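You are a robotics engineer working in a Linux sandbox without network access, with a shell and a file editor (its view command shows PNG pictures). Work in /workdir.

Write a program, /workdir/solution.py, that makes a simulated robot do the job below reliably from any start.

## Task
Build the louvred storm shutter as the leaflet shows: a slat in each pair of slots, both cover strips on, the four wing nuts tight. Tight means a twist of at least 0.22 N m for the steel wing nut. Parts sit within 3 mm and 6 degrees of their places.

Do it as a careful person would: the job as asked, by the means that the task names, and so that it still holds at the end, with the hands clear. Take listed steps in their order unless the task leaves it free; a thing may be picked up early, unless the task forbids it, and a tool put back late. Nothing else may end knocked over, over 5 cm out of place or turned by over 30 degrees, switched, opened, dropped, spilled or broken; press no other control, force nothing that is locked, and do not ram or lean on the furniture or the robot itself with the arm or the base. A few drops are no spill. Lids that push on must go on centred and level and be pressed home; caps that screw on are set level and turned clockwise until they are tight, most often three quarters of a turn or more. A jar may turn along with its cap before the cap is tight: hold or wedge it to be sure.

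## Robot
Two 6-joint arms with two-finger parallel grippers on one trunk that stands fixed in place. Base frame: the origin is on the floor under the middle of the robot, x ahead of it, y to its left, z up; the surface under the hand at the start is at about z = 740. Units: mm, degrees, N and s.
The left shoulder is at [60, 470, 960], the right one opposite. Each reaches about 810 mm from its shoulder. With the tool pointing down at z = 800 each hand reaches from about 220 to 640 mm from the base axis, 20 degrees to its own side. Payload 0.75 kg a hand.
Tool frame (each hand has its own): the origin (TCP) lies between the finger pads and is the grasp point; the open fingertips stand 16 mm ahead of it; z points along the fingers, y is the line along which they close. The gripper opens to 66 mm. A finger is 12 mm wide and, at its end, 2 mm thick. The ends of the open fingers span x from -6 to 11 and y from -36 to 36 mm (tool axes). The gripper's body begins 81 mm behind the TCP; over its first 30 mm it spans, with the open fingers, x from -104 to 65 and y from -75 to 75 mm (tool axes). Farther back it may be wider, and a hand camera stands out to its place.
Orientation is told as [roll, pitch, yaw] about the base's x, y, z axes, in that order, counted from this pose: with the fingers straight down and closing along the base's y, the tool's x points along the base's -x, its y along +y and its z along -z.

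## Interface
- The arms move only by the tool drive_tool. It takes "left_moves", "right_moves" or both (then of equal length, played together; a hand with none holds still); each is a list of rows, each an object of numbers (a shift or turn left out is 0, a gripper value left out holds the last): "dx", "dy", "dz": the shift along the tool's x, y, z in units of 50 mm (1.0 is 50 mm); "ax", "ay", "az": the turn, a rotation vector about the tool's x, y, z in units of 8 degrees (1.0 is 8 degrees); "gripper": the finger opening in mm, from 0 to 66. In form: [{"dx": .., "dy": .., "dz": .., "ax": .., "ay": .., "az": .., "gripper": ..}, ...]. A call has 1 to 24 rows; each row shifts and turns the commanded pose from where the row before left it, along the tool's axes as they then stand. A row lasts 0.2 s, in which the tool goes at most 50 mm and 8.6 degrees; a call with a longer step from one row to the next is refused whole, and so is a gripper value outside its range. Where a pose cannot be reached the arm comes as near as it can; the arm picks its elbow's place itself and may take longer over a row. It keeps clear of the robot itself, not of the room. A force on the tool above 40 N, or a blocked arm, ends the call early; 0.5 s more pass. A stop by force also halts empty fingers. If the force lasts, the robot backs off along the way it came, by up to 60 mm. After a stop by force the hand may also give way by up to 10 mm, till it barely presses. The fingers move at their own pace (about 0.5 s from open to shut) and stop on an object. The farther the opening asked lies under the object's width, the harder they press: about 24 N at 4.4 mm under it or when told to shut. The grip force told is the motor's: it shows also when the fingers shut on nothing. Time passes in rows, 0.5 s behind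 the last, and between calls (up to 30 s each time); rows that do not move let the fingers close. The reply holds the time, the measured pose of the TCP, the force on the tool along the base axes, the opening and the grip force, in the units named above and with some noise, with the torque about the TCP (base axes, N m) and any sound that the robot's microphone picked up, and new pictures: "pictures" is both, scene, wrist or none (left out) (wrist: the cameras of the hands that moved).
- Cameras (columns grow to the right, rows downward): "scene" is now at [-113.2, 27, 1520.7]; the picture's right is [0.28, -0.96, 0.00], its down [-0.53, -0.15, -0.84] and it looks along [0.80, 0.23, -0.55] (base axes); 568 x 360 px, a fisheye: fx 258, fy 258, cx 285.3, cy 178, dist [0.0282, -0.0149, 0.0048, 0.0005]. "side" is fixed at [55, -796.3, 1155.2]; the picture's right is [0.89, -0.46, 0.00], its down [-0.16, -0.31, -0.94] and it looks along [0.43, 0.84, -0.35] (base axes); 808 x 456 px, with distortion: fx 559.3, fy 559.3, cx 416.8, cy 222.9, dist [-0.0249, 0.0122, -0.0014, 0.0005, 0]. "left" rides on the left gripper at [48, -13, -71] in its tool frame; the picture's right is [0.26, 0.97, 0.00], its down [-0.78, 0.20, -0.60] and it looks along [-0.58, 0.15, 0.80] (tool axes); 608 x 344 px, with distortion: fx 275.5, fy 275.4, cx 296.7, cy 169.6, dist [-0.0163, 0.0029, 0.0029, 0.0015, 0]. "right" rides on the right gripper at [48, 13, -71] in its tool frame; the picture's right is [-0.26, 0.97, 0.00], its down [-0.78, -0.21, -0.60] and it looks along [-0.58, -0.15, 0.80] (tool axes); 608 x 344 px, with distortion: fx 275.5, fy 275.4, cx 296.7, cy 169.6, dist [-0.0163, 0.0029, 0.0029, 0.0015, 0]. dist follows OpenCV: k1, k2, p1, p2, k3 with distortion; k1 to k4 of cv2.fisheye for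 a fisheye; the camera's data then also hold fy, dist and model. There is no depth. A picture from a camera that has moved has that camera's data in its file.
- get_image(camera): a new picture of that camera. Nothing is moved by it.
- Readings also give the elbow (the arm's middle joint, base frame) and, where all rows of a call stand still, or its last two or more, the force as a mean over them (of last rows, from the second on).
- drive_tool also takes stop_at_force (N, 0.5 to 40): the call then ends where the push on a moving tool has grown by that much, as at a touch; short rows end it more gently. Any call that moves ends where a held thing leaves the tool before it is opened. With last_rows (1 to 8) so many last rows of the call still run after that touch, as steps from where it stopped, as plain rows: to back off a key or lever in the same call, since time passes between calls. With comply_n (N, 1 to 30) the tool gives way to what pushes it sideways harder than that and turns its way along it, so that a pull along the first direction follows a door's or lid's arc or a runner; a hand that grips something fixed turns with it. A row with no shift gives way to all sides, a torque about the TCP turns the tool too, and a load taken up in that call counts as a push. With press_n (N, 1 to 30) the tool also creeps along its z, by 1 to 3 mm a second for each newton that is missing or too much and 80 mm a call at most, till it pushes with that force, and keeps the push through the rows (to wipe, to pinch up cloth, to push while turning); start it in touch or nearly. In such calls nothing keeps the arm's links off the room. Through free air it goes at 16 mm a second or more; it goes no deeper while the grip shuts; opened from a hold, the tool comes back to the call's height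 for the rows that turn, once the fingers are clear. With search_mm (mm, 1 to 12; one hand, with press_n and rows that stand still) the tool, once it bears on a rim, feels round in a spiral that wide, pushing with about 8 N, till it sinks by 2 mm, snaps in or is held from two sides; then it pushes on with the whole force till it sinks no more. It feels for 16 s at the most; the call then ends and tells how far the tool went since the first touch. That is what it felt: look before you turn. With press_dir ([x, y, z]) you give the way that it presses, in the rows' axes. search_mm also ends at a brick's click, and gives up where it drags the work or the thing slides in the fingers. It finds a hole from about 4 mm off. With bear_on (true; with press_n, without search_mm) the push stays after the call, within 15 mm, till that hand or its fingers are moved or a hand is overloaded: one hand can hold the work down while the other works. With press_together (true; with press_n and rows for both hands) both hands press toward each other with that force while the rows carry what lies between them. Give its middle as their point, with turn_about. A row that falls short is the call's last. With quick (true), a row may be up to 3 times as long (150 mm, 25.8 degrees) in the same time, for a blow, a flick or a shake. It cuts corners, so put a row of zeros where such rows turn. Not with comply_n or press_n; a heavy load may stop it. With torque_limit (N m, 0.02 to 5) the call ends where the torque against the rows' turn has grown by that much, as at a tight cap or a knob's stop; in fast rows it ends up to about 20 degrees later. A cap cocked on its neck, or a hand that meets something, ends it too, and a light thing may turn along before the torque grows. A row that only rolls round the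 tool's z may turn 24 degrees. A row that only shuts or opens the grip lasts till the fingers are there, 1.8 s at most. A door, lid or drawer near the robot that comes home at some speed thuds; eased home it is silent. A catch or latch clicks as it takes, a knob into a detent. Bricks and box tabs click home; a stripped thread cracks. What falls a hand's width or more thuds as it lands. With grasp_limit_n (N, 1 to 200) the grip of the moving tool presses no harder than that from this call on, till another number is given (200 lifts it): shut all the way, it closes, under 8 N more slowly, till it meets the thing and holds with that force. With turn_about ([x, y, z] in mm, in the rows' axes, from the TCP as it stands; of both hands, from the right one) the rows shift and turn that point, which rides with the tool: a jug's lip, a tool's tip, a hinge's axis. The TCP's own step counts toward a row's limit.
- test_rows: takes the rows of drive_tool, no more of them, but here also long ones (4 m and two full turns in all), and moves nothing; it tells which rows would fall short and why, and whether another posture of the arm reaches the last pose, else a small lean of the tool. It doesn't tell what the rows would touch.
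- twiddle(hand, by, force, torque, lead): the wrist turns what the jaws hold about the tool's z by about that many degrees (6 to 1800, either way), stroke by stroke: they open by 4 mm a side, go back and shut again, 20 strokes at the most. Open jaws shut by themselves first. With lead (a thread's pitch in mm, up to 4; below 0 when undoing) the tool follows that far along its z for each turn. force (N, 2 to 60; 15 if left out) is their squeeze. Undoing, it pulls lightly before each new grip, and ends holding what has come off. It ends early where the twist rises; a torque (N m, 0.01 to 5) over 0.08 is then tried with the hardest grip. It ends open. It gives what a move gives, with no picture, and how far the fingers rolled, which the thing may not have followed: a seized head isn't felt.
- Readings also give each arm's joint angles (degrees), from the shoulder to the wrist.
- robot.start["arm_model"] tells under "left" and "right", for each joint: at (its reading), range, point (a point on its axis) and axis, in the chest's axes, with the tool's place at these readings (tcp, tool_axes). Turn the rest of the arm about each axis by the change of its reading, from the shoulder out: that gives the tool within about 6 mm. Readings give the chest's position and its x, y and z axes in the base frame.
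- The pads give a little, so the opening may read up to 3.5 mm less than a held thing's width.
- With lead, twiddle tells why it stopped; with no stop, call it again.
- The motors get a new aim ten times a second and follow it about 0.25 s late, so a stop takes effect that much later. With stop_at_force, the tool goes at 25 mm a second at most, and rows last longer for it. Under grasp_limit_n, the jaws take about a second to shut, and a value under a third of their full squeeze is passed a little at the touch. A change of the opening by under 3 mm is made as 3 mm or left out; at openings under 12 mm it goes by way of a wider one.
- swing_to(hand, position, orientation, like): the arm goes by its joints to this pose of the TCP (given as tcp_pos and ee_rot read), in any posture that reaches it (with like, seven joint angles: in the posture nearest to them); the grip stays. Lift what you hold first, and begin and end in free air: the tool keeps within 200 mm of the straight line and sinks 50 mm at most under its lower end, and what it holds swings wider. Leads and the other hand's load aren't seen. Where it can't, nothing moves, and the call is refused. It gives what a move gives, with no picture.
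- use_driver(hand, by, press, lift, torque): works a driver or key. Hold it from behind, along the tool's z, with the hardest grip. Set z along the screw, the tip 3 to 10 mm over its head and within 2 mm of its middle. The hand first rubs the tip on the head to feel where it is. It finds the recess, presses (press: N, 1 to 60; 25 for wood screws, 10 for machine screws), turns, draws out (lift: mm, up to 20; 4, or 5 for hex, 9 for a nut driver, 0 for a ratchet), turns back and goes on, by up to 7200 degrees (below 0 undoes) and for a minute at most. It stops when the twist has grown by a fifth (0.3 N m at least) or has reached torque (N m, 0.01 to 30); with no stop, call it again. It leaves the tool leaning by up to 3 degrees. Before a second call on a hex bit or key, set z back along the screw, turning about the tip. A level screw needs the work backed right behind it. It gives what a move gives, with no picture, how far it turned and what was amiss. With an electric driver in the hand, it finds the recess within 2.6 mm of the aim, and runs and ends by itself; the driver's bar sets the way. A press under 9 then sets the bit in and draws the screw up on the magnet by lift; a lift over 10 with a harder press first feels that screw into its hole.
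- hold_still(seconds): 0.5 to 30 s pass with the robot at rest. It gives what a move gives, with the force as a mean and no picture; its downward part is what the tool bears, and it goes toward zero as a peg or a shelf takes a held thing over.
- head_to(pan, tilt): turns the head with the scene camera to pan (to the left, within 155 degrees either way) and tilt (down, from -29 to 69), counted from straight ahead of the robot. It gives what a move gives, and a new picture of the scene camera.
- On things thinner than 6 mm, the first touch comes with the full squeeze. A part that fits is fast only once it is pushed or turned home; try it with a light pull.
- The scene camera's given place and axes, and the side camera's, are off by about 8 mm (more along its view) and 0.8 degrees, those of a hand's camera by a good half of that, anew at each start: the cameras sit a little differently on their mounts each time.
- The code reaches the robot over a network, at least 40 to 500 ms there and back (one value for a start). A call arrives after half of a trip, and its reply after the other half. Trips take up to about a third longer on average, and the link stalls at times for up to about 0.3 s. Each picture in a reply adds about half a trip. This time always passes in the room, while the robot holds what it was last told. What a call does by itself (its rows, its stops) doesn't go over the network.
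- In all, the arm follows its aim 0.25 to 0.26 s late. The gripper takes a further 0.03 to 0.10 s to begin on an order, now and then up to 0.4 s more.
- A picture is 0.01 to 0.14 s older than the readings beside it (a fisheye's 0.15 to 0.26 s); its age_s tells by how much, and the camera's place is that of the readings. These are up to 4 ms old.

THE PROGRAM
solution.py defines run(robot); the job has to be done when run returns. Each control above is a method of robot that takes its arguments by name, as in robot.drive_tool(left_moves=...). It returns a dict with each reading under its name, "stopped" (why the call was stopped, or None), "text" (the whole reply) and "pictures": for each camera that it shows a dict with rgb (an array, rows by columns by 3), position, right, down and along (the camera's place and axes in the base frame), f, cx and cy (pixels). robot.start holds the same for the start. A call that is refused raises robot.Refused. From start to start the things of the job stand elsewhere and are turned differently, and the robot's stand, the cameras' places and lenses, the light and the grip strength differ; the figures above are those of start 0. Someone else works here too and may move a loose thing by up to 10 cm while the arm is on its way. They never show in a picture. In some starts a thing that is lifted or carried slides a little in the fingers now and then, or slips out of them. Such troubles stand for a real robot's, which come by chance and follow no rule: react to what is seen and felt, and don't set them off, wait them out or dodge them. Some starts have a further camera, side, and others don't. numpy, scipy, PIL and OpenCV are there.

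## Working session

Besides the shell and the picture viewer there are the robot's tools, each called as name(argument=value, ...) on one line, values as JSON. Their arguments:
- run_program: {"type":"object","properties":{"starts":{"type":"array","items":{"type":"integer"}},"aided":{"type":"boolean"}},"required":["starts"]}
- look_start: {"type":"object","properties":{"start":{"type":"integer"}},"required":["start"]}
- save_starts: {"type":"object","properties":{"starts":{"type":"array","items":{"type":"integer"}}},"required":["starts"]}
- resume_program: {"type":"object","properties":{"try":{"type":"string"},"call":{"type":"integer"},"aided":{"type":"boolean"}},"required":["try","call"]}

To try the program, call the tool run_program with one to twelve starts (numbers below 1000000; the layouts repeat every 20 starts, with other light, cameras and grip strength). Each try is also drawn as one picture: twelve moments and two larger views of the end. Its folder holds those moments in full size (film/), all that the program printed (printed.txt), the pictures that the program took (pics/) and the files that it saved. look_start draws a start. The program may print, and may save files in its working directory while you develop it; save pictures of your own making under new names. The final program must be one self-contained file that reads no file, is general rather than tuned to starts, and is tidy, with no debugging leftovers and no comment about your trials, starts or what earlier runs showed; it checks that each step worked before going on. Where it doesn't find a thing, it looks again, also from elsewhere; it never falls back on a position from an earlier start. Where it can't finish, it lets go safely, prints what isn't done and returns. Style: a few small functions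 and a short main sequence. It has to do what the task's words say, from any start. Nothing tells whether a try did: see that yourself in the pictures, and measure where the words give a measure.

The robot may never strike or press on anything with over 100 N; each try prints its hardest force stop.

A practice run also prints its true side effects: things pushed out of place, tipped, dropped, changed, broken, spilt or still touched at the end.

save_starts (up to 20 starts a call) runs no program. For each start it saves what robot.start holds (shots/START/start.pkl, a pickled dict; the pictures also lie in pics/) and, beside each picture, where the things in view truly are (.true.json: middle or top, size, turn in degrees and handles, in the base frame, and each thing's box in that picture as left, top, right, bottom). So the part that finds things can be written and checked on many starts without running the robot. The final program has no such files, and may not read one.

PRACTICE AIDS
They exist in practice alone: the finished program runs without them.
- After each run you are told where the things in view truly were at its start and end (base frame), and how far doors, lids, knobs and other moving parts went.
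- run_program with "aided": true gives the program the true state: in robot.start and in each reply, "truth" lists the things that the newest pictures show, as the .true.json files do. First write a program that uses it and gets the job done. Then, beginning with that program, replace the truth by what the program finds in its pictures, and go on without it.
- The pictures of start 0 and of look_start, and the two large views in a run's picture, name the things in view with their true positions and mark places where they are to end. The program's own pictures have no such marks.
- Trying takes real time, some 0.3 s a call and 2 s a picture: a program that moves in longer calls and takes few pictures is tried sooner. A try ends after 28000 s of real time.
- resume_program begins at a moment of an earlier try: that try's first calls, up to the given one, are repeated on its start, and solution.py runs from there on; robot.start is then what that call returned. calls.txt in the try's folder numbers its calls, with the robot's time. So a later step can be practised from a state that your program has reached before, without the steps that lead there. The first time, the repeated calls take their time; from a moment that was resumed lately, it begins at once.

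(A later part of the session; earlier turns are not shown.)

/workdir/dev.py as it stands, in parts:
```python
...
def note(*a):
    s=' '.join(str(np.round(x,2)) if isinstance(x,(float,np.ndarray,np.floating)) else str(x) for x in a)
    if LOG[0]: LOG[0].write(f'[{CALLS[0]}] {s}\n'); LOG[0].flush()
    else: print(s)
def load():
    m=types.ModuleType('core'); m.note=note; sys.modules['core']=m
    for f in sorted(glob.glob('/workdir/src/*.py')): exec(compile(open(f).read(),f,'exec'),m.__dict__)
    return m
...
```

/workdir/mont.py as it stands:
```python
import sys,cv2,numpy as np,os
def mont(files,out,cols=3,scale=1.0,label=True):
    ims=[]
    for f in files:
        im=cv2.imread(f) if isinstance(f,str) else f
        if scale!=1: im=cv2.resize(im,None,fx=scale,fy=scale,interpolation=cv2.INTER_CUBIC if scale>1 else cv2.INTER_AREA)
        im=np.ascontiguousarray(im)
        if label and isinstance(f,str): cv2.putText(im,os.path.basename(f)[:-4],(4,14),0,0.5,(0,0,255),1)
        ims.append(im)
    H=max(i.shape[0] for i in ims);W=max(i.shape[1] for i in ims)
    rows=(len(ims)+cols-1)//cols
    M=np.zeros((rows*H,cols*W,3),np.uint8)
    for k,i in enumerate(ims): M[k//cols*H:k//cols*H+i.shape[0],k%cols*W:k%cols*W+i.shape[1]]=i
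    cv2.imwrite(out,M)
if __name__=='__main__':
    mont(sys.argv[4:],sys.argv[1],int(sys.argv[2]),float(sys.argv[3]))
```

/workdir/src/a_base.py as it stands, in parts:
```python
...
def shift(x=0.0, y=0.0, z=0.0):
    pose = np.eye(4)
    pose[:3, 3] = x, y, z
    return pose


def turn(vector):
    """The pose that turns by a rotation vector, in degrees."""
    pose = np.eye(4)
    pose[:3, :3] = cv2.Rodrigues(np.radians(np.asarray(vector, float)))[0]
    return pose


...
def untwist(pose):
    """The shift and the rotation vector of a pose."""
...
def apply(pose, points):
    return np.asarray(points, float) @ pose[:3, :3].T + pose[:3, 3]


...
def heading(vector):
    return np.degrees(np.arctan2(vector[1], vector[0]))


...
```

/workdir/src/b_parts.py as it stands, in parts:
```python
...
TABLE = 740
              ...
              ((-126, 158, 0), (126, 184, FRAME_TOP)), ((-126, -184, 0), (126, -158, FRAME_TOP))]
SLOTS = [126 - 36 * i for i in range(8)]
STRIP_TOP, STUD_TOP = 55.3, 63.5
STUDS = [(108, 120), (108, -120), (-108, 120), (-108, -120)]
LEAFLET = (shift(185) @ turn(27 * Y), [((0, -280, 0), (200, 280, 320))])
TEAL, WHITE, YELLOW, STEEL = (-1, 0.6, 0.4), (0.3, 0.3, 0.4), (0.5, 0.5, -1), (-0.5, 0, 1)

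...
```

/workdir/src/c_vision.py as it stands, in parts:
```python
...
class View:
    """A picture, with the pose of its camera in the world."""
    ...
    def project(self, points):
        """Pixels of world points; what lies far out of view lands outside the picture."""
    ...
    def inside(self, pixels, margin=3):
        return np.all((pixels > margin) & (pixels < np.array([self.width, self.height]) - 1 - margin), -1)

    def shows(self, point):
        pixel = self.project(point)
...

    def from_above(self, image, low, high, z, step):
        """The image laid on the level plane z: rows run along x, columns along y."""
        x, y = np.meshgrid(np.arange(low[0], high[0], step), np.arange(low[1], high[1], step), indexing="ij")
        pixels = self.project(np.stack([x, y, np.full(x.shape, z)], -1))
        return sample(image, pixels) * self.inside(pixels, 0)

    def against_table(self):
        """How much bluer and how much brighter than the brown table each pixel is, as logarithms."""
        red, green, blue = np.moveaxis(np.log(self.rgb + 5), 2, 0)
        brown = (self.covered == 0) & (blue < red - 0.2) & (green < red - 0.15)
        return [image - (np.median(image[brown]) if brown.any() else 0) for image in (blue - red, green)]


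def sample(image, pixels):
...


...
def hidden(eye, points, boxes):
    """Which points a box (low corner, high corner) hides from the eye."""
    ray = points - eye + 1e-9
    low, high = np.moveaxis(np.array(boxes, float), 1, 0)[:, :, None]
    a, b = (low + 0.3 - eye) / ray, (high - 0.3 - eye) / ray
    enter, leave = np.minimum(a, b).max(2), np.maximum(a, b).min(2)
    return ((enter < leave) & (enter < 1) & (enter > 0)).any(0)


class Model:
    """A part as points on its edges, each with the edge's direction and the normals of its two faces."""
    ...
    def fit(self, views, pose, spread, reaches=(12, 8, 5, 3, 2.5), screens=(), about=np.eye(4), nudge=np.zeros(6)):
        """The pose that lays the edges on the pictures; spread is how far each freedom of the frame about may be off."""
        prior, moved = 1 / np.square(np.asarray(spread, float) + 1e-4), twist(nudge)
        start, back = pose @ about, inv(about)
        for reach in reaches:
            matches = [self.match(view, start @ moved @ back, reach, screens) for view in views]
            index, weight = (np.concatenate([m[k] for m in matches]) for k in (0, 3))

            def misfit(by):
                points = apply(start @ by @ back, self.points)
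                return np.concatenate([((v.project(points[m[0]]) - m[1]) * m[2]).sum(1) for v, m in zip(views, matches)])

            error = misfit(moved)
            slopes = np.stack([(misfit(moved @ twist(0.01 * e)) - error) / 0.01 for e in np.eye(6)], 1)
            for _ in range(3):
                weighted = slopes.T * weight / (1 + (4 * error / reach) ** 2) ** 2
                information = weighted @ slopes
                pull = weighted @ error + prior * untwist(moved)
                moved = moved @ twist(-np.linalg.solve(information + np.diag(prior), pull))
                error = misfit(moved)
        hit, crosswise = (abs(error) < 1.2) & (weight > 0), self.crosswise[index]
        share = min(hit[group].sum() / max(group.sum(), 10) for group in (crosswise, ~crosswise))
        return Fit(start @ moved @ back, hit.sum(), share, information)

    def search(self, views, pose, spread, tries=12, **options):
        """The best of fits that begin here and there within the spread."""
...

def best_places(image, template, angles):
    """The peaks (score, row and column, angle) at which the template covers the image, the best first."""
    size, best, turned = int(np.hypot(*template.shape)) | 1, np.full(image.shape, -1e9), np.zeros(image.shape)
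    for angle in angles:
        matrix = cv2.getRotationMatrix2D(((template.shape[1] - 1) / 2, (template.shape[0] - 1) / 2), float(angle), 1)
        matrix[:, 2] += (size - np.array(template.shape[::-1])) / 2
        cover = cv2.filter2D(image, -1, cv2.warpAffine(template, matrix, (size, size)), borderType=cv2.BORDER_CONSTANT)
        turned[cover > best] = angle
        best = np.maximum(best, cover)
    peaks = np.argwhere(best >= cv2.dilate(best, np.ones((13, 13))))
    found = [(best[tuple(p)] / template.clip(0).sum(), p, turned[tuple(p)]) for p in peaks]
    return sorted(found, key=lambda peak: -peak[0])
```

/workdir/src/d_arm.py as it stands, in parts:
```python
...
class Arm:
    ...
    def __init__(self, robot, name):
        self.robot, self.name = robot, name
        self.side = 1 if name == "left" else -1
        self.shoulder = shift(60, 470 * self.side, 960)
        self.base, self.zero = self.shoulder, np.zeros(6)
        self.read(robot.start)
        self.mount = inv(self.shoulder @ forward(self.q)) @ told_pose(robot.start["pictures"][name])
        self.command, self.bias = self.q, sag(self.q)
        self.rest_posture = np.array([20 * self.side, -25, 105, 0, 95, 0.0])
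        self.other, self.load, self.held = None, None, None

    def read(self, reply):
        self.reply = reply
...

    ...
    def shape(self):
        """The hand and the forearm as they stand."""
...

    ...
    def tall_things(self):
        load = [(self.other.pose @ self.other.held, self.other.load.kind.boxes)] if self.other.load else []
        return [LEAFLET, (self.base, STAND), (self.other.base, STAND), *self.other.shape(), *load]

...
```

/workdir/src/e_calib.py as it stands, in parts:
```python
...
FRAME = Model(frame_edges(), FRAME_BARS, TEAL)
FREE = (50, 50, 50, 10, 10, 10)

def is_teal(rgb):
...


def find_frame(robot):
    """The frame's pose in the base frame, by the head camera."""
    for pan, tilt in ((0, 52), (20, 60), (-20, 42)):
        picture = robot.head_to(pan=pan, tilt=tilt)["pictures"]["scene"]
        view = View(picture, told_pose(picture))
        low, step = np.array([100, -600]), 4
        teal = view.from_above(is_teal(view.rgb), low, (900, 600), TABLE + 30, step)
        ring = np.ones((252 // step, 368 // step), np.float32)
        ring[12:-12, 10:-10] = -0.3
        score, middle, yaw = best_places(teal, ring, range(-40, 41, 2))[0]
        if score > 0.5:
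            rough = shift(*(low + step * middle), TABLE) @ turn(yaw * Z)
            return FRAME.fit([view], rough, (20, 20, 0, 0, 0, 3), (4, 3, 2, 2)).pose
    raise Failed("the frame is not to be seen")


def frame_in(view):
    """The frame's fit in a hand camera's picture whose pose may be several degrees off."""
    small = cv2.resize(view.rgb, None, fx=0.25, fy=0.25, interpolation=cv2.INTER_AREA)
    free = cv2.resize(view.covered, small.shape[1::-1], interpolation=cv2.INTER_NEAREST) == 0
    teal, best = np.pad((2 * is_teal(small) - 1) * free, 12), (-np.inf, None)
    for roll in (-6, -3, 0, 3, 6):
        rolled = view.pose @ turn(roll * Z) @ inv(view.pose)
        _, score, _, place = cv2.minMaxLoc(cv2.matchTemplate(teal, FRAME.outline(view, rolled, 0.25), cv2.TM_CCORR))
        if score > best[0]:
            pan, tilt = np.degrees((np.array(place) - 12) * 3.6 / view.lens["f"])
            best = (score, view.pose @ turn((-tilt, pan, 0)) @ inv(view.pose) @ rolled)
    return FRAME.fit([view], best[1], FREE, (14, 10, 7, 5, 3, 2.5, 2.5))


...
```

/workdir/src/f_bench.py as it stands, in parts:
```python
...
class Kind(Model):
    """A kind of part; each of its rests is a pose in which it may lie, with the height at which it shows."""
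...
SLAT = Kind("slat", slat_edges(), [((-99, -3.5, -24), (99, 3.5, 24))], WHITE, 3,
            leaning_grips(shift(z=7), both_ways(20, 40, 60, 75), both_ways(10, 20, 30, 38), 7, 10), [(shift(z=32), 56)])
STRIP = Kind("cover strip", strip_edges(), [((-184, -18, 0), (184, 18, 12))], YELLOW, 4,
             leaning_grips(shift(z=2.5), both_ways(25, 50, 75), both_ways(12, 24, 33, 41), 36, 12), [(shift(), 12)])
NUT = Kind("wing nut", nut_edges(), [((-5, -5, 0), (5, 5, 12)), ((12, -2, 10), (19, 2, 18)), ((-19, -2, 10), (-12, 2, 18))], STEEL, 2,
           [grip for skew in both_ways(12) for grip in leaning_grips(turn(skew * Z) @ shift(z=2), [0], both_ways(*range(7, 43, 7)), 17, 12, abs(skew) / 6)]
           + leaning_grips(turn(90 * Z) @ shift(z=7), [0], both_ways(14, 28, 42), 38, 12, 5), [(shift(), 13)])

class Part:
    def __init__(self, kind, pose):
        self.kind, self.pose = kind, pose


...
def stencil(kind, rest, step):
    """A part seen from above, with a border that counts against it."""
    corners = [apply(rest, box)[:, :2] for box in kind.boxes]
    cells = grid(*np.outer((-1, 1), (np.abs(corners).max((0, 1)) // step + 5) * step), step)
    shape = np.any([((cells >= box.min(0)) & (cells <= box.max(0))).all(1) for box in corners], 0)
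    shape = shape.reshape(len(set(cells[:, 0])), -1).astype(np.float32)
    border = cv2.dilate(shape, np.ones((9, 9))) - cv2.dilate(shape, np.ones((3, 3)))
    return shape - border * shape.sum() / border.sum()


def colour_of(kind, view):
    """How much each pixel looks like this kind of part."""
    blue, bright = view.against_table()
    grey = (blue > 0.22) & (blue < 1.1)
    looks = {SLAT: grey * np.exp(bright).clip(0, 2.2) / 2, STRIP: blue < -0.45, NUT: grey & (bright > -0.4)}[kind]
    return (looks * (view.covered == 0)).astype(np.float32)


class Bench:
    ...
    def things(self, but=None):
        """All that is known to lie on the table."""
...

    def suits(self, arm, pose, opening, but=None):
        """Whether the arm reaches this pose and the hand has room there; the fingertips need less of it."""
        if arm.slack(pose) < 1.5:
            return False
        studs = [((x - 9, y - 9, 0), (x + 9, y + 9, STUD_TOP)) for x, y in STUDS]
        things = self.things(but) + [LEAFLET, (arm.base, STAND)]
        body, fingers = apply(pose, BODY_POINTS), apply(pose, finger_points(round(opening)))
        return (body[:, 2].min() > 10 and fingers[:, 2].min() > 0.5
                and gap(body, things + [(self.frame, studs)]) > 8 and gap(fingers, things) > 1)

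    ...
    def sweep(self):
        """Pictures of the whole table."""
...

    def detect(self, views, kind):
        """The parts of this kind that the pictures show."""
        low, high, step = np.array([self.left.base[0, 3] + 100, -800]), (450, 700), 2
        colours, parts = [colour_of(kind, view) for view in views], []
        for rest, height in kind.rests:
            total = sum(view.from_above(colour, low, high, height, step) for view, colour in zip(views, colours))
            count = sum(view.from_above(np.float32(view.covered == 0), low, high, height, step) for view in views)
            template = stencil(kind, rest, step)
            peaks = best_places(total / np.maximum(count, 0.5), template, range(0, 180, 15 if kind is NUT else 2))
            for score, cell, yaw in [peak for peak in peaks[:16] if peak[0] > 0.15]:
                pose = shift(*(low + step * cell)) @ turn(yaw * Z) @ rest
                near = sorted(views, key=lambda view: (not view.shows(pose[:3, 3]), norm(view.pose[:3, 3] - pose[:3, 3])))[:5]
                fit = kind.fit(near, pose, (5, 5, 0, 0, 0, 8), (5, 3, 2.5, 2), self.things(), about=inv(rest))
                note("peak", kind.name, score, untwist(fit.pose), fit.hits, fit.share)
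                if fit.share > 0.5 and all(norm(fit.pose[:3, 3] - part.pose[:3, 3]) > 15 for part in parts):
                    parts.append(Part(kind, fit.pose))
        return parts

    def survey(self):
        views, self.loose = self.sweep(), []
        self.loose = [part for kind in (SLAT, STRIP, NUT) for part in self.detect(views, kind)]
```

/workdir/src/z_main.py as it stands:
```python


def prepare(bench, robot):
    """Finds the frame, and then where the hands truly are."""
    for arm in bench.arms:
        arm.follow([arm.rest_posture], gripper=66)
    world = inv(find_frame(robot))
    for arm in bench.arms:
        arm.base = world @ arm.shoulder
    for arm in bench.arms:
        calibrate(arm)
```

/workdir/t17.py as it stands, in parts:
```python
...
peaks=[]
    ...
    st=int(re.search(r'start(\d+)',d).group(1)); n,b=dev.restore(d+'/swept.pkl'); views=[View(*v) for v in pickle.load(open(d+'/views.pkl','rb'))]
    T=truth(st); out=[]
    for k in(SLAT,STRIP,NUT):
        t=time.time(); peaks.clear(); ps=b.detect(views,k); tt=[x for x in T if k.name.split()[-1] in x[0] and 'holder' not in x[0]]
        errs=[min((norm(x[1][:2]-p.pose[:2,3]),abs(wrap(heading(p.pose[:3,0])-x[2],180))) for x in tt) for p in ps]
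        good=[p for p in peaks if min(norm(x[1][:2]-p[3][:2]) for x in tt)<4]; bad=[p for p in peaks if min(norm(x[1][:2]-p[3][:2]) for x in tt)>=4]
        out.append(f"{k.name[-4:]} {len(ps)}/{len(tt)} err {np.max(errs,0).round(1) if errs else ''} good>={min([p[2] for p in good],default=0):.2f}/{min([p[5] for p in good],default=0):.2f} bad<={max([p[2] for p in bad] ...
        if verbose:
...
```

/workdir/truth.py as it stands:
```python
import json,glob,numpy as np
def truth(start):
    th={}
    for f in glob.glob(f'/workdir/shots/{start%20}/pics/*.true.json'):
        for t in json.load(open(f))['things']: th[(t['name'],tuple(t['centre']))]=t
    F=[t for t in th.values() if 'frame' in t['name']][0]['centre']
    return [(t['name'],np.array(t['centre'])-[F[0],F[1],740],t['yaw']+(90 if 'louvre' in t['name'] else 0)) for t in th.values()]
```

View /workdir/v/a.png

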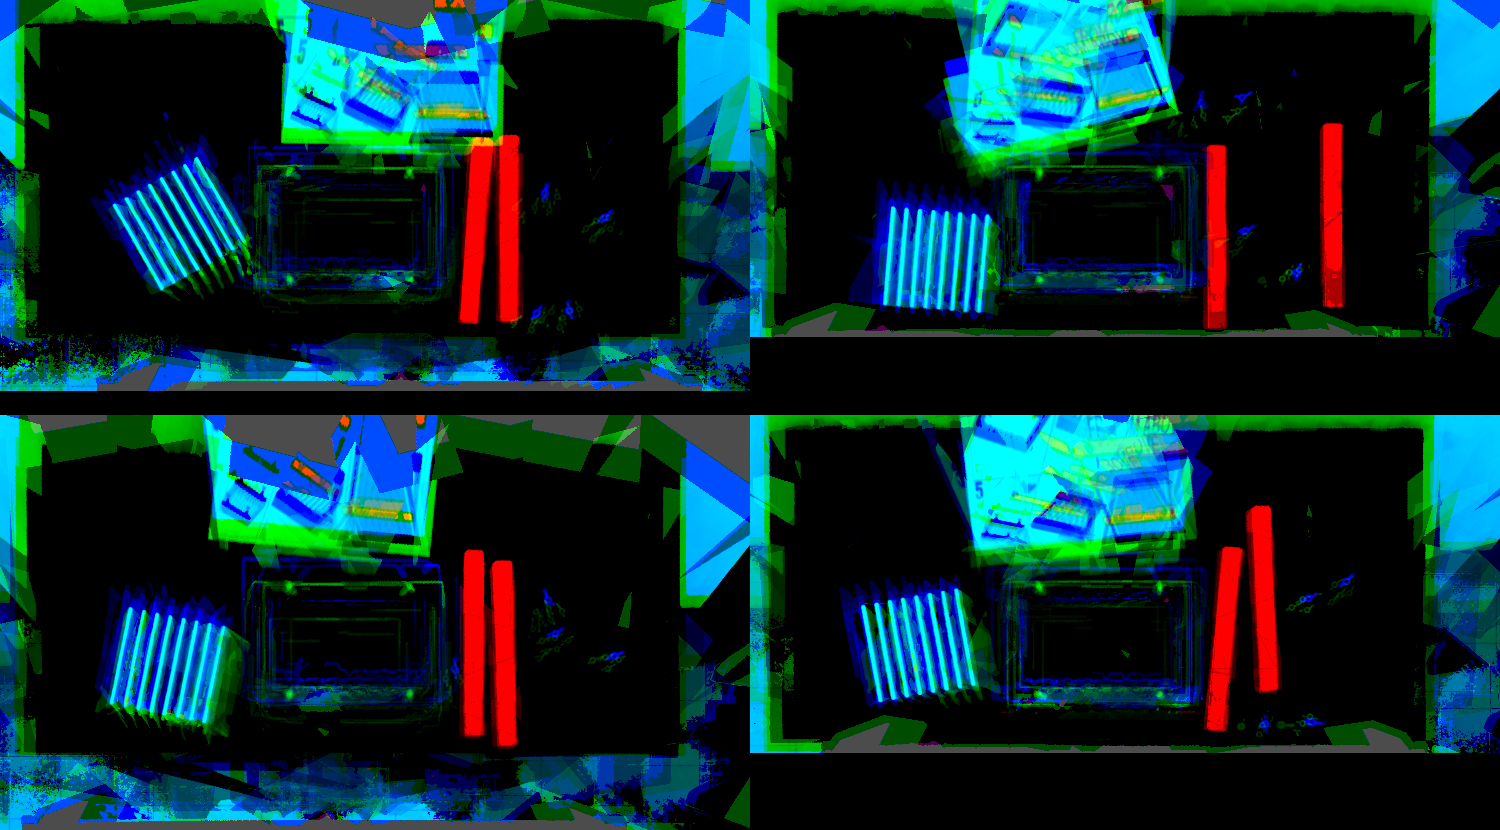

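```bash
cd /workdir; export OMP_NUM_THREADS=1 OPENBLAS_NUM_THREADS=1; python - <<'EOF'
s=open('src/c_vision.py').read()
s=s.replace("(low + 0.3 - eye) / ray, (high - 0.3 - eye) / ray","(low + 0.8 - eye) / ray, (high - 0.8 - eye) / ray")
open('src/c_vision.py','w').write(s)
s=open('src/f_bench.py').read()
s=s.replace("low, high, step = np.array([self.left.base[0, 3] + 100, -800]), (450, 700), 2","low, high, step = np.array([max(self.left.base[0, 3] + 100, -290), -650]), (420, 630), 2")
s=s.replace('''            for score, cell, yaw in [peak for peak in peaks[:16] if peak[0] > 0.15]:
                pose = shift(*(low + step * cell)) @ turn(yaw * Z) @ rest
''','''            poses = [shift(*(low + step * cell)) @ turn(yaw * Z) @ rest for score, cell, yaw in peaks if score > 0.2]
            for pose in [pose for pose in poses if gap(pose[None, :3, 3], [LEAFLET, *self.things()]) > 5][:30]:
                score=0
''')
s=s.replace('''        views, self.loose = self.sweep(), []
        self.loose = [part for kind in (SLAT, STRIP, NUT) for part in self.detect(views, kind)]''','''        views, self.loose = self.sweep(), []
        for kind in (SLAT, STRIP, NUT):
            self.loose += self.detect(views, kind)''')
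open('src/f_bench.py','w').write(s)
s=open('t17.py').read().replace("ps=b.detect(views,k);","ps=b.detect(views,k); b.loose+=ps;")
open('t17.py','w').write(s)
EOF
python t17.py runs/011_start*; python t17.py -v runs/011_start18 | grep -v strip | head -50
```

```text
0 slat 8/8 err [1.4 0.4] good>=0.00/0.75 bad<=0.00/0.25 2s | trip 2/2 err [0.3 0. ] good>=0.00/0.83 bad<=0.00/0.00 2s |  nut 9/4 err [753.   72.7] good>=0.00/0.85 bad<=0.00/0.62 2s
18 slat 8/8 err [1.  0.8] good>=0.00/0.62 bad<=0.00/0.13 1s | trip 2/2 err [0.9 0.5] good>=0.00/0.90 bad<=0.00/0.00 1s |  nut 5/4 err [524.3  70.4] good>=0.00/0.76 bad<=0.00/0.67 1s
2 slat 7/8 err [1.7 0.6] good>=0.00/0.48 bad<=0.00/0.10 2s | trip 2/2 err [0.7 0.3] good>=0.00/0.84 bad<=0.00/0.00 1s |  nut 7/4 err [610.9  16.6] good>=0.00/0.82 bad<=0.00/0.70 1s
4 slat 7/8 err [1.3 0.7] good>=0.00/0.47 bad<=0.00/0.18 2s | trip 2/2 err [0.4 0.4] good>=0.00/0.92 bad<=0.00/0.00 1s |  nut 6/4 err [642.7  11.7] good>=0.00/0.91 bad<=0.00/0.55 1s
peak slat 0 [-60.73 421.62  32.    -0.     0.   175.26] 324 0.78
peak slat 0 [-74.58 260.07  32.     0.     0.   174.96] 280 0.71
peak slat 0 [-63.48 394.61  32.    -0.    -0.   175.82] 223 0.64
peak slat 0 [-72.35 286.11  32.    -0.    -0.   175.34] 473 0.75
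peak slat 0 [-76.47 232.88  32.    -0.    -0.   175.26] 506 0.93
peak slat 0 [-65.59 367.43  32.     0.     0.   175.74] 329 0.62
peak slat 0 [-69.98 313.24  32.    -0.    -0.   175.33] 504 0.77
peak slat 0 [-67.71 340.31  32.     0.    -0.   175.36] 459 0.8
peak slat 0 [187.64  -7.64  32.    -0.     0.   104.18] 159 0.13
peak wing nut 0 [-152.41  294.29   -0.     -0.      0.      5.94] 16 0.1
peak wing nut 0 [ -94.29 -395.16   -0.      0.     -0.    161.81] 196 0.76
peak wing nut 0 [  -9.96 -292.     -0.      0.      0.    111.78] 174 0.87
peak wing nut 0 [417.7  -85.58   0.    -0.     0.    94.11] 29 0.19
peak wing nut 0 [-114.76  292.96   -0.     -0.     -0.      1.2 ] 18 0.48
peak wing nut 0 [307.19 304.86  -0.    -0.    -0.    13.99] 22 0.3
peak wing nut 0 [326.06 289.3   -0.    -0.    -0.   104.65] 18 0.08
peak wing nut 0 [411.15 139.47  -0.     0.    -0.    89.2 ] 32 0.18
peak wing nut 0 [-76.69 230.36  -0.     0.     0.    -0.88] 19 0.31
peak wing nut 0 [-105.58  232.97    0.      0.      0.     -0.35] 13 0.38
peak wing nut 0 [-154.41  236.95   -0.      0.      0.    159.94] 17 0.33
peak wing nut 0 [-45.36 231.23  -0.     0.    -0.     5.44] 38 0.57
peak wing nut 0 [417.69   8.77   0.    -0.     0.    91.15] 47 0.13
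peak wing nut 0 [ 257.55 -285.88   -0.     -0.     -0.    103.16] 66 1.0
peak wing nut 0 [-166.14  267.93   -0.     -0.      0.     45.62] 14 0.18
peak wing nut 0 [-148.52  323.01    0.     -0.      0.      0.08] 7 0.2
peak wing nut 0 [417.49  63.92  -0.    -0.     0.    94.86] 53 0.18
peak wing nut 0 [416.05  92.93  -0.    -0.     0.    91.1 ] 60 0.21
peak wing nut 0 [-147.91  402.65   -0.     -0.     -0.      2.91] 16 0.43
peak wing nut 0 [418.82  40.13   0.     0.     0.    85.42] 56 0.18
peak wing nut 0 [417.27  79.58   0.    -0.     0.    98.1 ] 66 0.26
peak wing nut 0 [-159.78  374.66   -0.     -0.     -0.     -3.44] 15 0.2
peak wing nut 0 [ -82.17 -121.69    0.      0.     -0.     89.5 ] 32 0.41
peak wing nut 0 [ 17.35 225.21   0.     0.    -0.    30.55] 15 0.05
peak wing nut 0 [-153.92  431.84   -0.      0.      0.    163.77] 13 0.0
peak wing nut 0 [139.75 127.19  -0.    -0.    -0.    86.36] 42 0.67
peak wing nut 0 [-158.68  343.52   -0.     -0.      0.      0.  ] 4 0.0
peak wing nut 0 [138.49  10.54  -0.    -0.    -0.    89.98] 35 0.3
peak wing nut 0 [274.54 296.48   0.    -0.     0.    14.17] 22 0.22
peak wing nut 0 [156.59 261.62   0.    -0.     0.    34.11] 68 0.26
18 slat 8/8 err [1.  0.8] good>=0.00/0.62 bad<=0.00/0.13 2s | trip 2/2 err [0.9 0.5] good>=0.00/0.90 bad<=0.00/0.00 2s |  nut 5/4 err [524.3  70.4] good>=0.00/0.76 bad<=0.00/0.67 2s
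```

```bash
cd /workdir; export OMP_NUM_THREADS=1 OPENBLAS_NUM_THREADS=1; python - <<'EOF'
s=open('src/b_parts.py').read()
s=s.replace('''SLOTS = [''','''NUT_HALF = np.array([((3.5, -5, 0), (7, 5, 12)), ((-5, 3.5, 0), (5, 7, 12)), ((7, -2, 8), (19, 2, 13)), ((14, -2, 13), (18, 2, 19))])
NUT_BOXES = [*NUT_HALF, *np.sort(NUT_HALF * (-1, -1, 1), axis=1)]
SLOTS = [''')
open('src/b_parts.py','w').write(s)
s=open('src/f_bench.py').read()
s=s.replace("[((-5, -5, 0), (5, 5, 12)), ((12, -2, 10), (19, 2, 18)), ((-19, -2, 10), (-12, 2, 18))]","NUT_BOXES")
a=s.index('    def detect('); b=s.index('    def survey')
s=s[:a]+'''    def detect(self, views, kind):
        """The parts of this kind that the pictures show, the surest first."""
        low, high, step = np.array([max(self.left.base[0, 3] + 100, -290), -650]), (400, 630), 2
        colours, found = [colour_of(kind, view) for view in views], []
        for rest, height in kind.rests:
            peaks = best_places(mosaic(views, colours, low, high, height, step), stencil(kind, rest, step), range(0, 180, 15 if kind is NUT else 2))
            peaks = [(score, shift(*(low + step * cell)) @ turn(yaw * Z) @ rest) for score, cell, yaw in peaks if score > 0.15]
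            for score, pose in [peak for peak in peaks if gap(peak[1][None, :3, 3], [LEAFLET, *self.things()]) > 5][:20]:
                near = sorted(views, key=lambda view: (not view.shows(pose[:3, 3]), norm(view.pose[:3, 3] - pose[:3, 3])))[:4]
                fit = kind.fit(near, pose, (5, 5, 0, 0, 0, 8), (5, 3, 2.5, 2), self.things(), about=inv(rest))
                note("peak", kind.name, score, untwist(fit.pose), fit.hits, fit.share)
                found.append((score * fit.share, fit.pose))
        parts = []
        for sureness, pose in sorted(found, key=lambda item: -item[0]):
            if sureness > 0.15 and all(norm(pose[:3, 3] - part.pose[:3, 3]) > 15 for part in parts):
                parts.append(Part(kind, pose))
        return parts

'''+s[b:]
s=s.replace("return shape - border * shape.sum() / border.sum()","return shape - border * shape.sum() / border.sum() * (2.5 if kind is NUT else 1)")
open('src/f_bench.py','w').write(s)
s=open('src/c_vision.py').read()
a=s.index('    def from_above('); b=s.index('    def against_table')
s=s[:a]+s[b:]
s=s.replace('''def best_places(''','''def mosaic(views, images, low, high, z, step):
    """Images of the views laid on the level plane z, rows along x and columns along y; near views count most."""
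    x, y = np.meshgrid(np.arange(low[0], high[0], step), np.arange(low[1], high[1], step), indexing="ij")
    places, total, weights = np.stack([x, y, np.full(x.shape, z)], -1), 0, 1e-6
    for view, image in zip(views, images):
        pixels = view.project(places)
        weight = view.inside(pixels, 0) * (sample(view.covered, pixels) == 0) * (300 / norm(places - view.pose[:3, 3], axis=2)) ** 4
        total, weights = total + weight * sample(np.float32(image), pixels), weights + weight
    return np.float32(total / weights)


def best_places(''')
open('src/c_vision.py','w').write(s)
s=open('src/e_calib.py').read()
s=s.replace("view.from_above(is_teal(view.rgb), low, (900, 600), TABLE + 30, step)","mosaic([view], [is_teal(view.rgb)], low, (900, 600), TABLE + 30, step)")
open('src/e_calib.py','w').write(s)
s=open('t17.py').read()
s=s.replace('''good>={min([p[2] for p in good],default=0):.2f}/{min([p[5] for p in good],default=0):.2f} bad<={max([p[2] for p in bad],default=0):.2f}/{max([p[5] for p in bad],default=0):.2f}''','''good>={min([p[2]*p[5] for p in good],default=0):.2f} bad<={max([p[2]*p[5] for p in bad],default=0):.2f}''')
a=s.index("    if '-m'"); s=s[:a]
open('t17.py','w').write(s)
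EOF
python t17.py runs/011_start*; python t17.py -v runs/011_start0 | grep nut | head -12
```

```text
0 slat 8/8 err [1.4 0.4] good>=0.64 bad<=0.06 2s | trip 2/2 err [0.3 0.1] good>=0.62 bad<=0.02 1s |  nut 5/4 err [743.6  51.8] good>=0.56 bad<=0.15 1s
18 slat 8/8 err [1.1 0.4] good>=0.42 bad<=0.05 2s | trip 2/2 err [0.7 0.4] good>=0.78 bad<=0.00 1s |  nut 3/4 err [1.  0.1] good>=0.51 bad<=0.09 1s
2 slat 8/8 err [1.1 0.5] good>=0.38 bad<=0.00 2s | trip 2/2 err [0.7 0.3] good>=0.70 bad<=0.03 1s |  nut 4/4 err [0.8 1.1] good>=0.55 bad<=0.13 1s
4 slat 8/8 err [1.3 0.5] good>=0.32 bad<=0.05 1s | trip 2/2 err [0.4 0.4] good>=0.75 bad<=0.01 1s |  nut 5/4 err [372.9  22.9] good>=0.56 bad<=0.17 1s
peak wing nut 0.69 [  15.72 -511.12   -0.      0.      0.    129.17] 241 0.84
peak wing nut 0.69 [-170.74 -439.6    -0.      0.     -0.     14.91] 251 0.92
peak wing nut 0.69 [  64.38 -391.59   -0.     -0.     -0.    169.42] 249 0.93
peak wing nut 0.65 [-176.4  -374.54   -0.      0.      0.    142.48] 224 0.86
peak wing nut 0.61 [-285.14  361.58    0.      0.     -0.     90.21] 13 0.25
peak wing nut 0.39 [148.13 -62.3   -0.    -0.    -0.    90.1 ] 31 0.3
peak wing nut 0.37 [ 147.83 -101.15   -0.     -0.     -0.     90.07] 25 0.0
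peak wing nut 0.32 [ 147.95 -145.99   -0.     -0.     -0.     90.63] 32 0.2
peak wing nut 0.28 [-283.18   99.01    0.      0.      0.    102.37] 15 0.13
peak wing nut 0.27 [-286.46 -625.13    0.      0.     -0.     90.53] 4 0.04
peak wing nut 0.26 [-285.77  -50.23    0.      0.      0.     89.16] 21 0.1
peak wing nut 0.25 [137.74 152.37  -0.    -0.    -0.    89.93] 17 0.0
```

```bash
cd /workdir; export OMP_NUM_THREADS=1 OPENBLAS_NUM_THREADS=1; cat > t18.py <<'EOF'
import dev,pickle; c=dev.load(); from core import *
from mont import mont
views=[View(*v) for v in pickle.load(open('runs/011_start4/views.pkl','rb'))]
P=shift(304,50,133)@turn(6*Z)@turn(30*Y)
ims=[]
for i in(8,9,7,18,19,17):
    v=views[i]; im=v.lens['rgb'][...,::-1].copy()
    q=apply(P,[(0,-190,-150),(0,190,-150),(0,190,150),(0,-190,150)])
    for a,b in zip(q,np.roll(q,1,0)):
        pts=np.linspace(a,b,20); pts=pts[apply(inv(v.pose),pts)[:,2]>30]
        if len(pts): cv2.polylines(im,[v.project(pts).astype(np.int32)],False,(0,0,255),1)
    ims.append(im)
mont(ims,'v/a.png',3)
EOF
python t18.py
```

```text
(no output)
```

View /workdir/v/a.png

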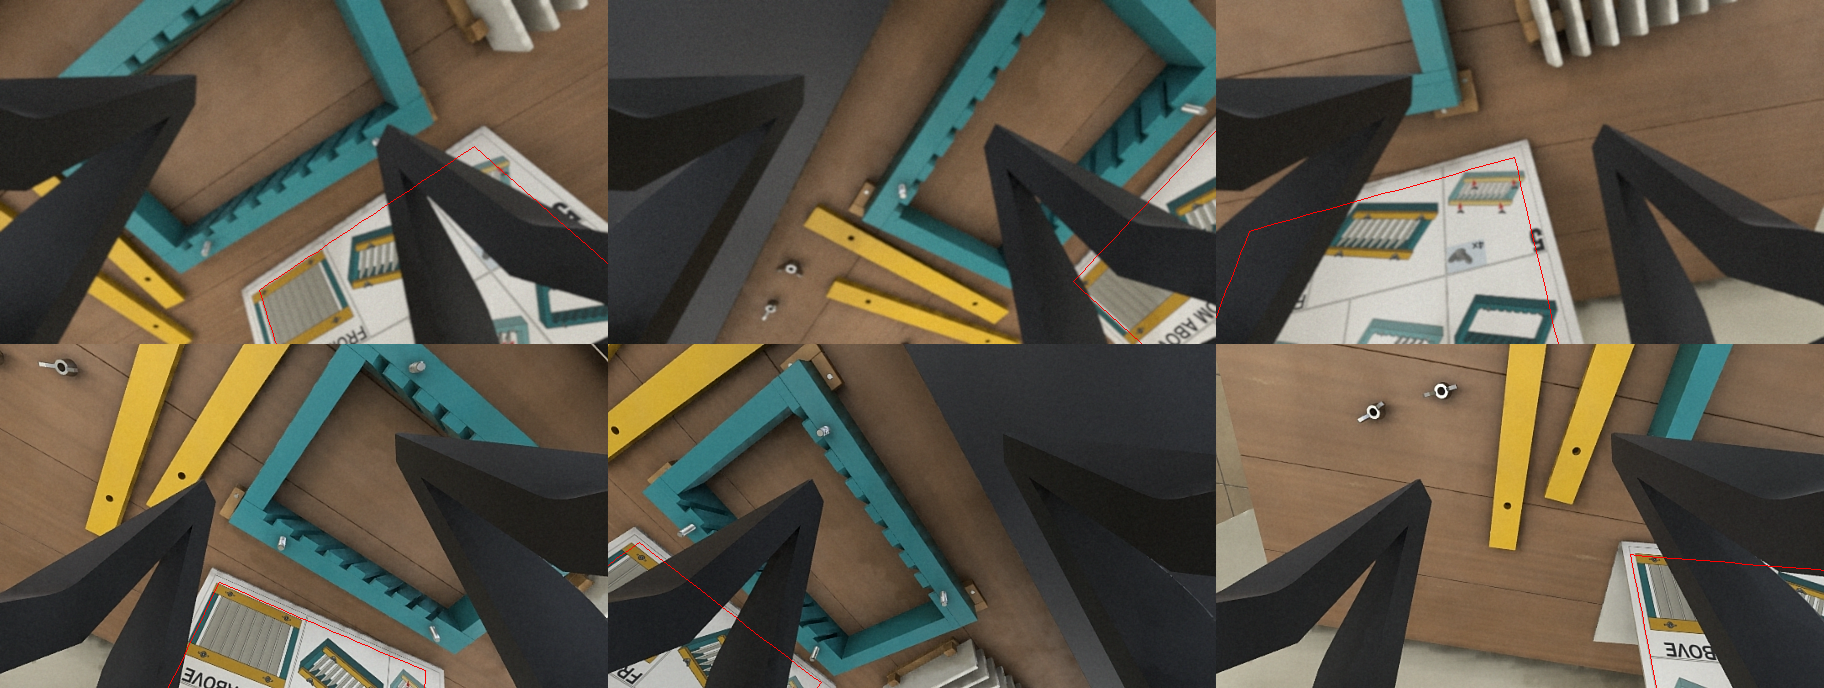

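```bash
cd /workdir; export OMP_NUM_THREADS=1 OPENBLAS_NUM_THREADS=1; cat > t19.py <<'EOF'
import dev,pickle; c=dev.load(); from core import *
V=[View(*v) for v in pickle.load(open('runs/011_start4/views.pkl','rb'))]
def tri(obs): 
    r=least_squares(lambda p:np.concatenate([V[i].project(p)-px for i,px in obs]),[220.,0,0]); return r.x,r.cost
A,ca=tri([(8,(484,126)),(7,(309,141))]); B,cb=tri([(8,(243,288)),(18,(213,225)),(17,(406,199))]); print(A,ca,B,cb,norm(A-B),heading(A-B))
def f(x):
    d=turn(6*Z)[:3,:3]@[np.sin(x[0]),0,np.cos(x[0])]
    return np.concatenate([V[7].project(A+x[1]*d)-(369,343),V[8].project(A+x[2]*d)-(607,213),V[17].project(B+x[3]*d)-(434,343),V[18].project(B+x[4]*d)-(160,343)])
r=least_squares(f,[.5,100,100,100,100]); print(np.degrees(r.x[0]),r.x,r.cost)
r=least_squares(lambda p:V[17].project(np.array([*p,0]))-(378,297),[300.,-100]); print(r.x)
EOF
python t19.py
```

```text
[187.28 247.73   7.73] 1.168033330732202 [ 231.93 -165.47    3.38] 1.2437723514861625 415.62609593278285 96.16693425679897
25.47328346541078 [  0.44 213.87 142.76 166.8  149.79] 44.944792598078834
[ 424.88 -145.15]
```

```bash
cd /workdir; export OMP_NUM_THREADS=1 OPENBLAS_NUM_THREADS=1; python - <<'EOF'
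s=open('src/b_parts.py').read()
s=s.replace('''LEAFLET = (shift(185) @ turn(27 * Y), [((0, -280, 0), (200, 280, 320))])
''','''LEAFLET_BOXES = [((-105 + 0.46 * z, -208, z), (105, 208, z + 35)) for z in range(0, 280, 35)]
BEHIND_THE_FRAME = (shift(185) @ turn(25 * Y), [((0, -280, 0), (200, 280, 320))])
''')
s+='''

def leaflet_edges():
    face, foot, slope = turn(25 * Y)[:3, :3] @ -X, np.array([-105, 0, 4]), turn(25 * Y)[:3, :3] @ Z
    return [(foot - 208 * Y, foot + 208 * Y, face, -slope)] + [(foot + 208 * out, foot + 208 * out + 150 * slope, face, out) for out in (Y, -Y)]
'''
open('src/b_parts.py','w').write(s)
s=open('src/d_arm.py').read()
s=s.replace("[LEAFLET, (self.base","[self.leaflet, (self.base").replace("self.other, self.load, self.held = None, None, None","self.other, self.load, self.held, self.leaflet = None, None, None, BEHIND_THE_FRAME")
open('src/d_arm.py','w').write(s)
s=open('src/f_bench.py').read()
s=s.replace("[LEAFLET, (arm.base","[arm.leaflet, (arm.base").replace("[LEAFLET, *self.things()]) > 5]","taken) > 5]")
s=s.replace('''

class Part:''','''LEAFLET = Kind("leaflet", leaflet_edges(), LEAFLET_BOXES, WHITE, 8, [], [(shift(), 4)])


class Part:''')
s=s.replace("NUT: grey & (bright > -0.4)}","NUT: grey & (bright > -0.4), LEAFLET: blue > 0.22}")
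s=s.replace("range(0, 180, 15 if","range(-90, 90, 15 if")
s=s.replace("colours, found = [colour_of(kind, view) for view in views], []","colours, found = [colour_of(kind, view) for view in views], []\n        taken = self.things() + [self.left.leaflet] * (kind is not LEAFLET)")
s=s.replace('''        for kind in (SLAT, STRIP, NUT):
            self.loose''','''        for leaflet in self.detect(views, LEAFLET)[:1]:
            self.left.leaflet = self.right.leaflet = (leaflet.pose, LEAFLET_BOXES)
        for kind in (SLAT, STRIP, NUT):
            self.loose''')
s=s.replace("fit = kind.fit(near, pose, (5, 5, 0, 0, 0, 8), (5, 3, 2.5, 2), self.things(), about=inv(rest))","fit = kind.fit(near, pose, (9, 9, 0, 0, 0, 8), (5, 3, 2.5, 2), self.things(), about=inv(rest))")
open('src/f_bench.py','w').write(s)
s=open('t17.py').read()
s=s.replace("    T=truth(st); out=[]","""    T=truth(st); out=[]
    for a in b.arms: a.leaflet=BEHIND_THE_FRAME
    peaks.clear(); lf=b.detect(views,LEAFLET); print('   ',[(round(p[2],2),p[3].round()[[0,1,5]].tolist(),round(p[5],2)) for p in peaks[:3]])
    if lf: b.left.leaflet=(lf[0].pose,LEAFLET_BOXES)""")
open('t17.py','w').write(s)
EOF
python t17.py runs/011_start*
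```

```text
    [(np.float64(0.77), [304.0, -84.0, -1.0], np.float64(0.0)), (np.float64(0.36), [191.0, 20.0, -88.0], np.float64(0.0)), (np.float64(0.36), [251.0, 24.0, -91.0], np.float64(0.0))]
0 slat 8/8 err [1.4 0.4] good>=0.64 bad<=0.07 2s | trip 2/2 err [0.3 0.1] good>=0.62 bad<=0.02 2s |  nut 5/4 err [743.8  52.1] good>=0.56 bad<=0.15 1s
    [(np.float64(0.63), [302.0, 87.0, 14.0], np.float64(0.0)), (np.float64(0.4), [294.0, -4.0, 0.0], np.float64(0.0)), (np.float64(0.4), [212.0, 169.0, -70.0], np.float64(0.0))]
18 slat 8/8 err [1.1 0.4] good>=0.42 bad<=0.05 2s | trip 2/2 err [0.7 0.4] good>=0.78 bad<=0.00 1s |  nut 3/4 err [1.  0.1] good>=0.51 bad<=0.09 1s
    [(np.float64(0.6), [334.0, 53.0, -8.0], np.float64(0.0)), (np.float64(0.36), [199.0, -80.0, -84.0], np.float64(0.0)), (np.float64(0.35), [261.0, -46.0, 78.0], np.float64(0.0))]
2 slat 8/8 err [1.1 0.6] good>=0.38 bad<=0.00 2s | trip 2/2 err [0.7 0.3] good>=0.69 bad<=0.03 2s |  nut 4/4 err [0.8 1. ] good>=0.55 bad<=0.13 1s
    [(np.float64(0.67), [313.0, 54.0, 6.0], np.float64(0.0)), (np.float64(0.66), [300.0, 67.0, 2.0], np.float64(0.0)), (np.float64(0.39), [203.0, 146.0, -83.0], np.float64(0.0))]
4 slat 8/8 err [1.3 0.5] good>=0.32 bad<=0.05 2s | trip 2/2 err [0.4 0.4] good>=0.75 bad<=0.01 1s |  nut 4/4 err [0.5 0.4] good>=0.56 bad<=0.15 1s
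```

```bash
cd /workdir; export OMP_NUM_THREADS=1 OPENBLAS_NUM_THREADS=1; python - <<'EOF'
s=open('src/c_vision.py').read()
s=s.replace("share = min(hit[group].sum() / max(group.sum(), 10) for group in (crosswise, ~crosswise))","share = min(hit[crosswise == way].sum() / max((crosswise == way).sum(), 10) for way in set(self.crosswise))")
open('src/c_vision.py','w').write(s)
s=open('src/f_bench.py').read()
s=s.replace('''LEAFLET = Kind("leaflet", leaflet_edges(), LEAFLET_BOXES, WHITE, 8, [], [(shift(), 4)])
''','').replace(", LEAFLET: blue > 0.22}","}")
s=s.replace("[self.left.leaflet] * (kind is not LEAFLET)","[self.left.leaflet]")
s=s.replace('''        for leaflet in self.detect(views, LEAFLET)[:1]:
            self.left.leaflet = self.right.leaflet = (leaflet.pose, LEAFLET_BOXES)
''','')
open('src/f_bench.py','w').write(s)
s=open('src/b_parts.py').read()
s=s.replace("[((-105 + 0.46 * z, -208, z), (105, 208, z + 35)) for z in range(0, 280, 35)]","[((0.46 * z - 8, -216, z), (210, 216, z + 35)) for z in range(0, 280, 35)]").replace("np.array([-105, 0, 4])","4 * Z")
open('src/b_parts.py','w').write(s)
s=open('src/e_calib.py').read()
s=s.replace('''FREE = (50''','''LEAFLET = Model(leaflet_edges(), LEAFLET_BOXES, STEEL, 10)
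FREE = (50''')
s=s.replace('''    """The frame's pose in the base frame, by the head camera."""''','''    """A view of the head camera, and the frame's pose in the base frame that it shows."""''')
s=s.replace("return FRAME.fit([view], rough","return view, FRAME.fit([view], rough")
s=s.replace('''def frame_in(view):''','''def find_leaflet(view, frame):
    """The room that the leaflet takes up."""
    fit = LEAFLET.search([view], frame @ shift(225), (25, 55, 0, 0, 0, 8), tries=60, reaches=(8, 5, 3, 2))
    note("leaflet", untwist(inv(frame) @ fit.pose), fit.share)
    return (inv(frame) @ fit.pose, LEAFLET_BOXES) if fit.share > 0.7 else BEHIND_THE_FRAME


def frame_in(view):''')
open('src/e_calib.py','w').write(s)
s=open('src/z_main.py').read()
s=s.replace('''    world = inv(find_frame(robot))
    for arm in bench.arms:
        arm.base = world @ arm.shoulder
''','''    view, frame = find_frame(robot)
    leaflet = find_leaflet(view, frame)
    for arm in bench.arms:
        arm.base, arm.leaflet = inv(frame) @ arm.shoulder, leaflet
''')
open('src/z_main.py','w').write(s)
EOF
cat runs/011_start0/pics/*scene.json | head -c 900; echo
cat > t20.py <<'EOF'
import dev,pickle,json,glob,sys,time; c=dev.load(); from core import *
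from mont import mont
def pic(f):
    j=json.load(open(f[:-3]+'json')); p=dict(j); p['rgb']=cv2.imread(f)[...,::-1].copy(); p.setdefault('f',j.get('fx')); return p
ims=[]
if __name__=='__main__':
  for d in sys.argv[1:]:
    p=pic(sorted(glob.glob(d+'/pics/*scene.png'))[-1])
    class R:
        def head_to(pan,tilt): return {'pictures':{'scene':p}}
    v,F=find_frame(R); t=time.time(); L,_=find_leaflet(v,F); 
    im=cv2.resize(p['rgb'][...,::-1],None,fx=2,fy=2)
    for u in v.project(apply(F@L,LEAFLET.points)): cv2.circle(im,tuple((2*u+.5).astype(int)),1,(0,0,255),-1)
    ims.append(im[60:460,300:840])
  mont(ims,'v/a.png',4)
EOF
python t20.py runs/011_start*
```

```text
{"position": [-113.2, 27.0, 1520.7], "right": [0.2766, -0.961, 0.0], "down": [-0.5286, -0.1521, -0.8352], "along": [0.8026, 0.231, -0.55], "f": 258.0, "cx": 285.3, "cy": 178.0, "fy": 258.0, "dist": [0.0282, -0.0149, 0.0048, 0.0005], "model": "fisheye", "age_s": 0.177}{"position": [-125.5, 0.0, 1491.2], "right": [0.0008, -1.0, 0.0], "down": [-0.7883, -0.0006, -0.6153], "along": [0.6153, 0.0005, -0.7883], "f": 258.0, "cx": 285.3, "cy": 178.0, "fy": 258.0, "dist": [0.0282, -0.0149, 0.0048, 0.0005], "model": "fisheye", "age_s": 0.169}
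leaflet [225.   0.   0.  -0.   0.   0.] 0.0
leaflet [225.   0.   0.   0.   0.   0.] 0.0
leaflet [225.   0.   0.   0.   0.  -0.] 0.0
leaflet [225.   0.  -0.   0.  -0.   0.] 0.0
```

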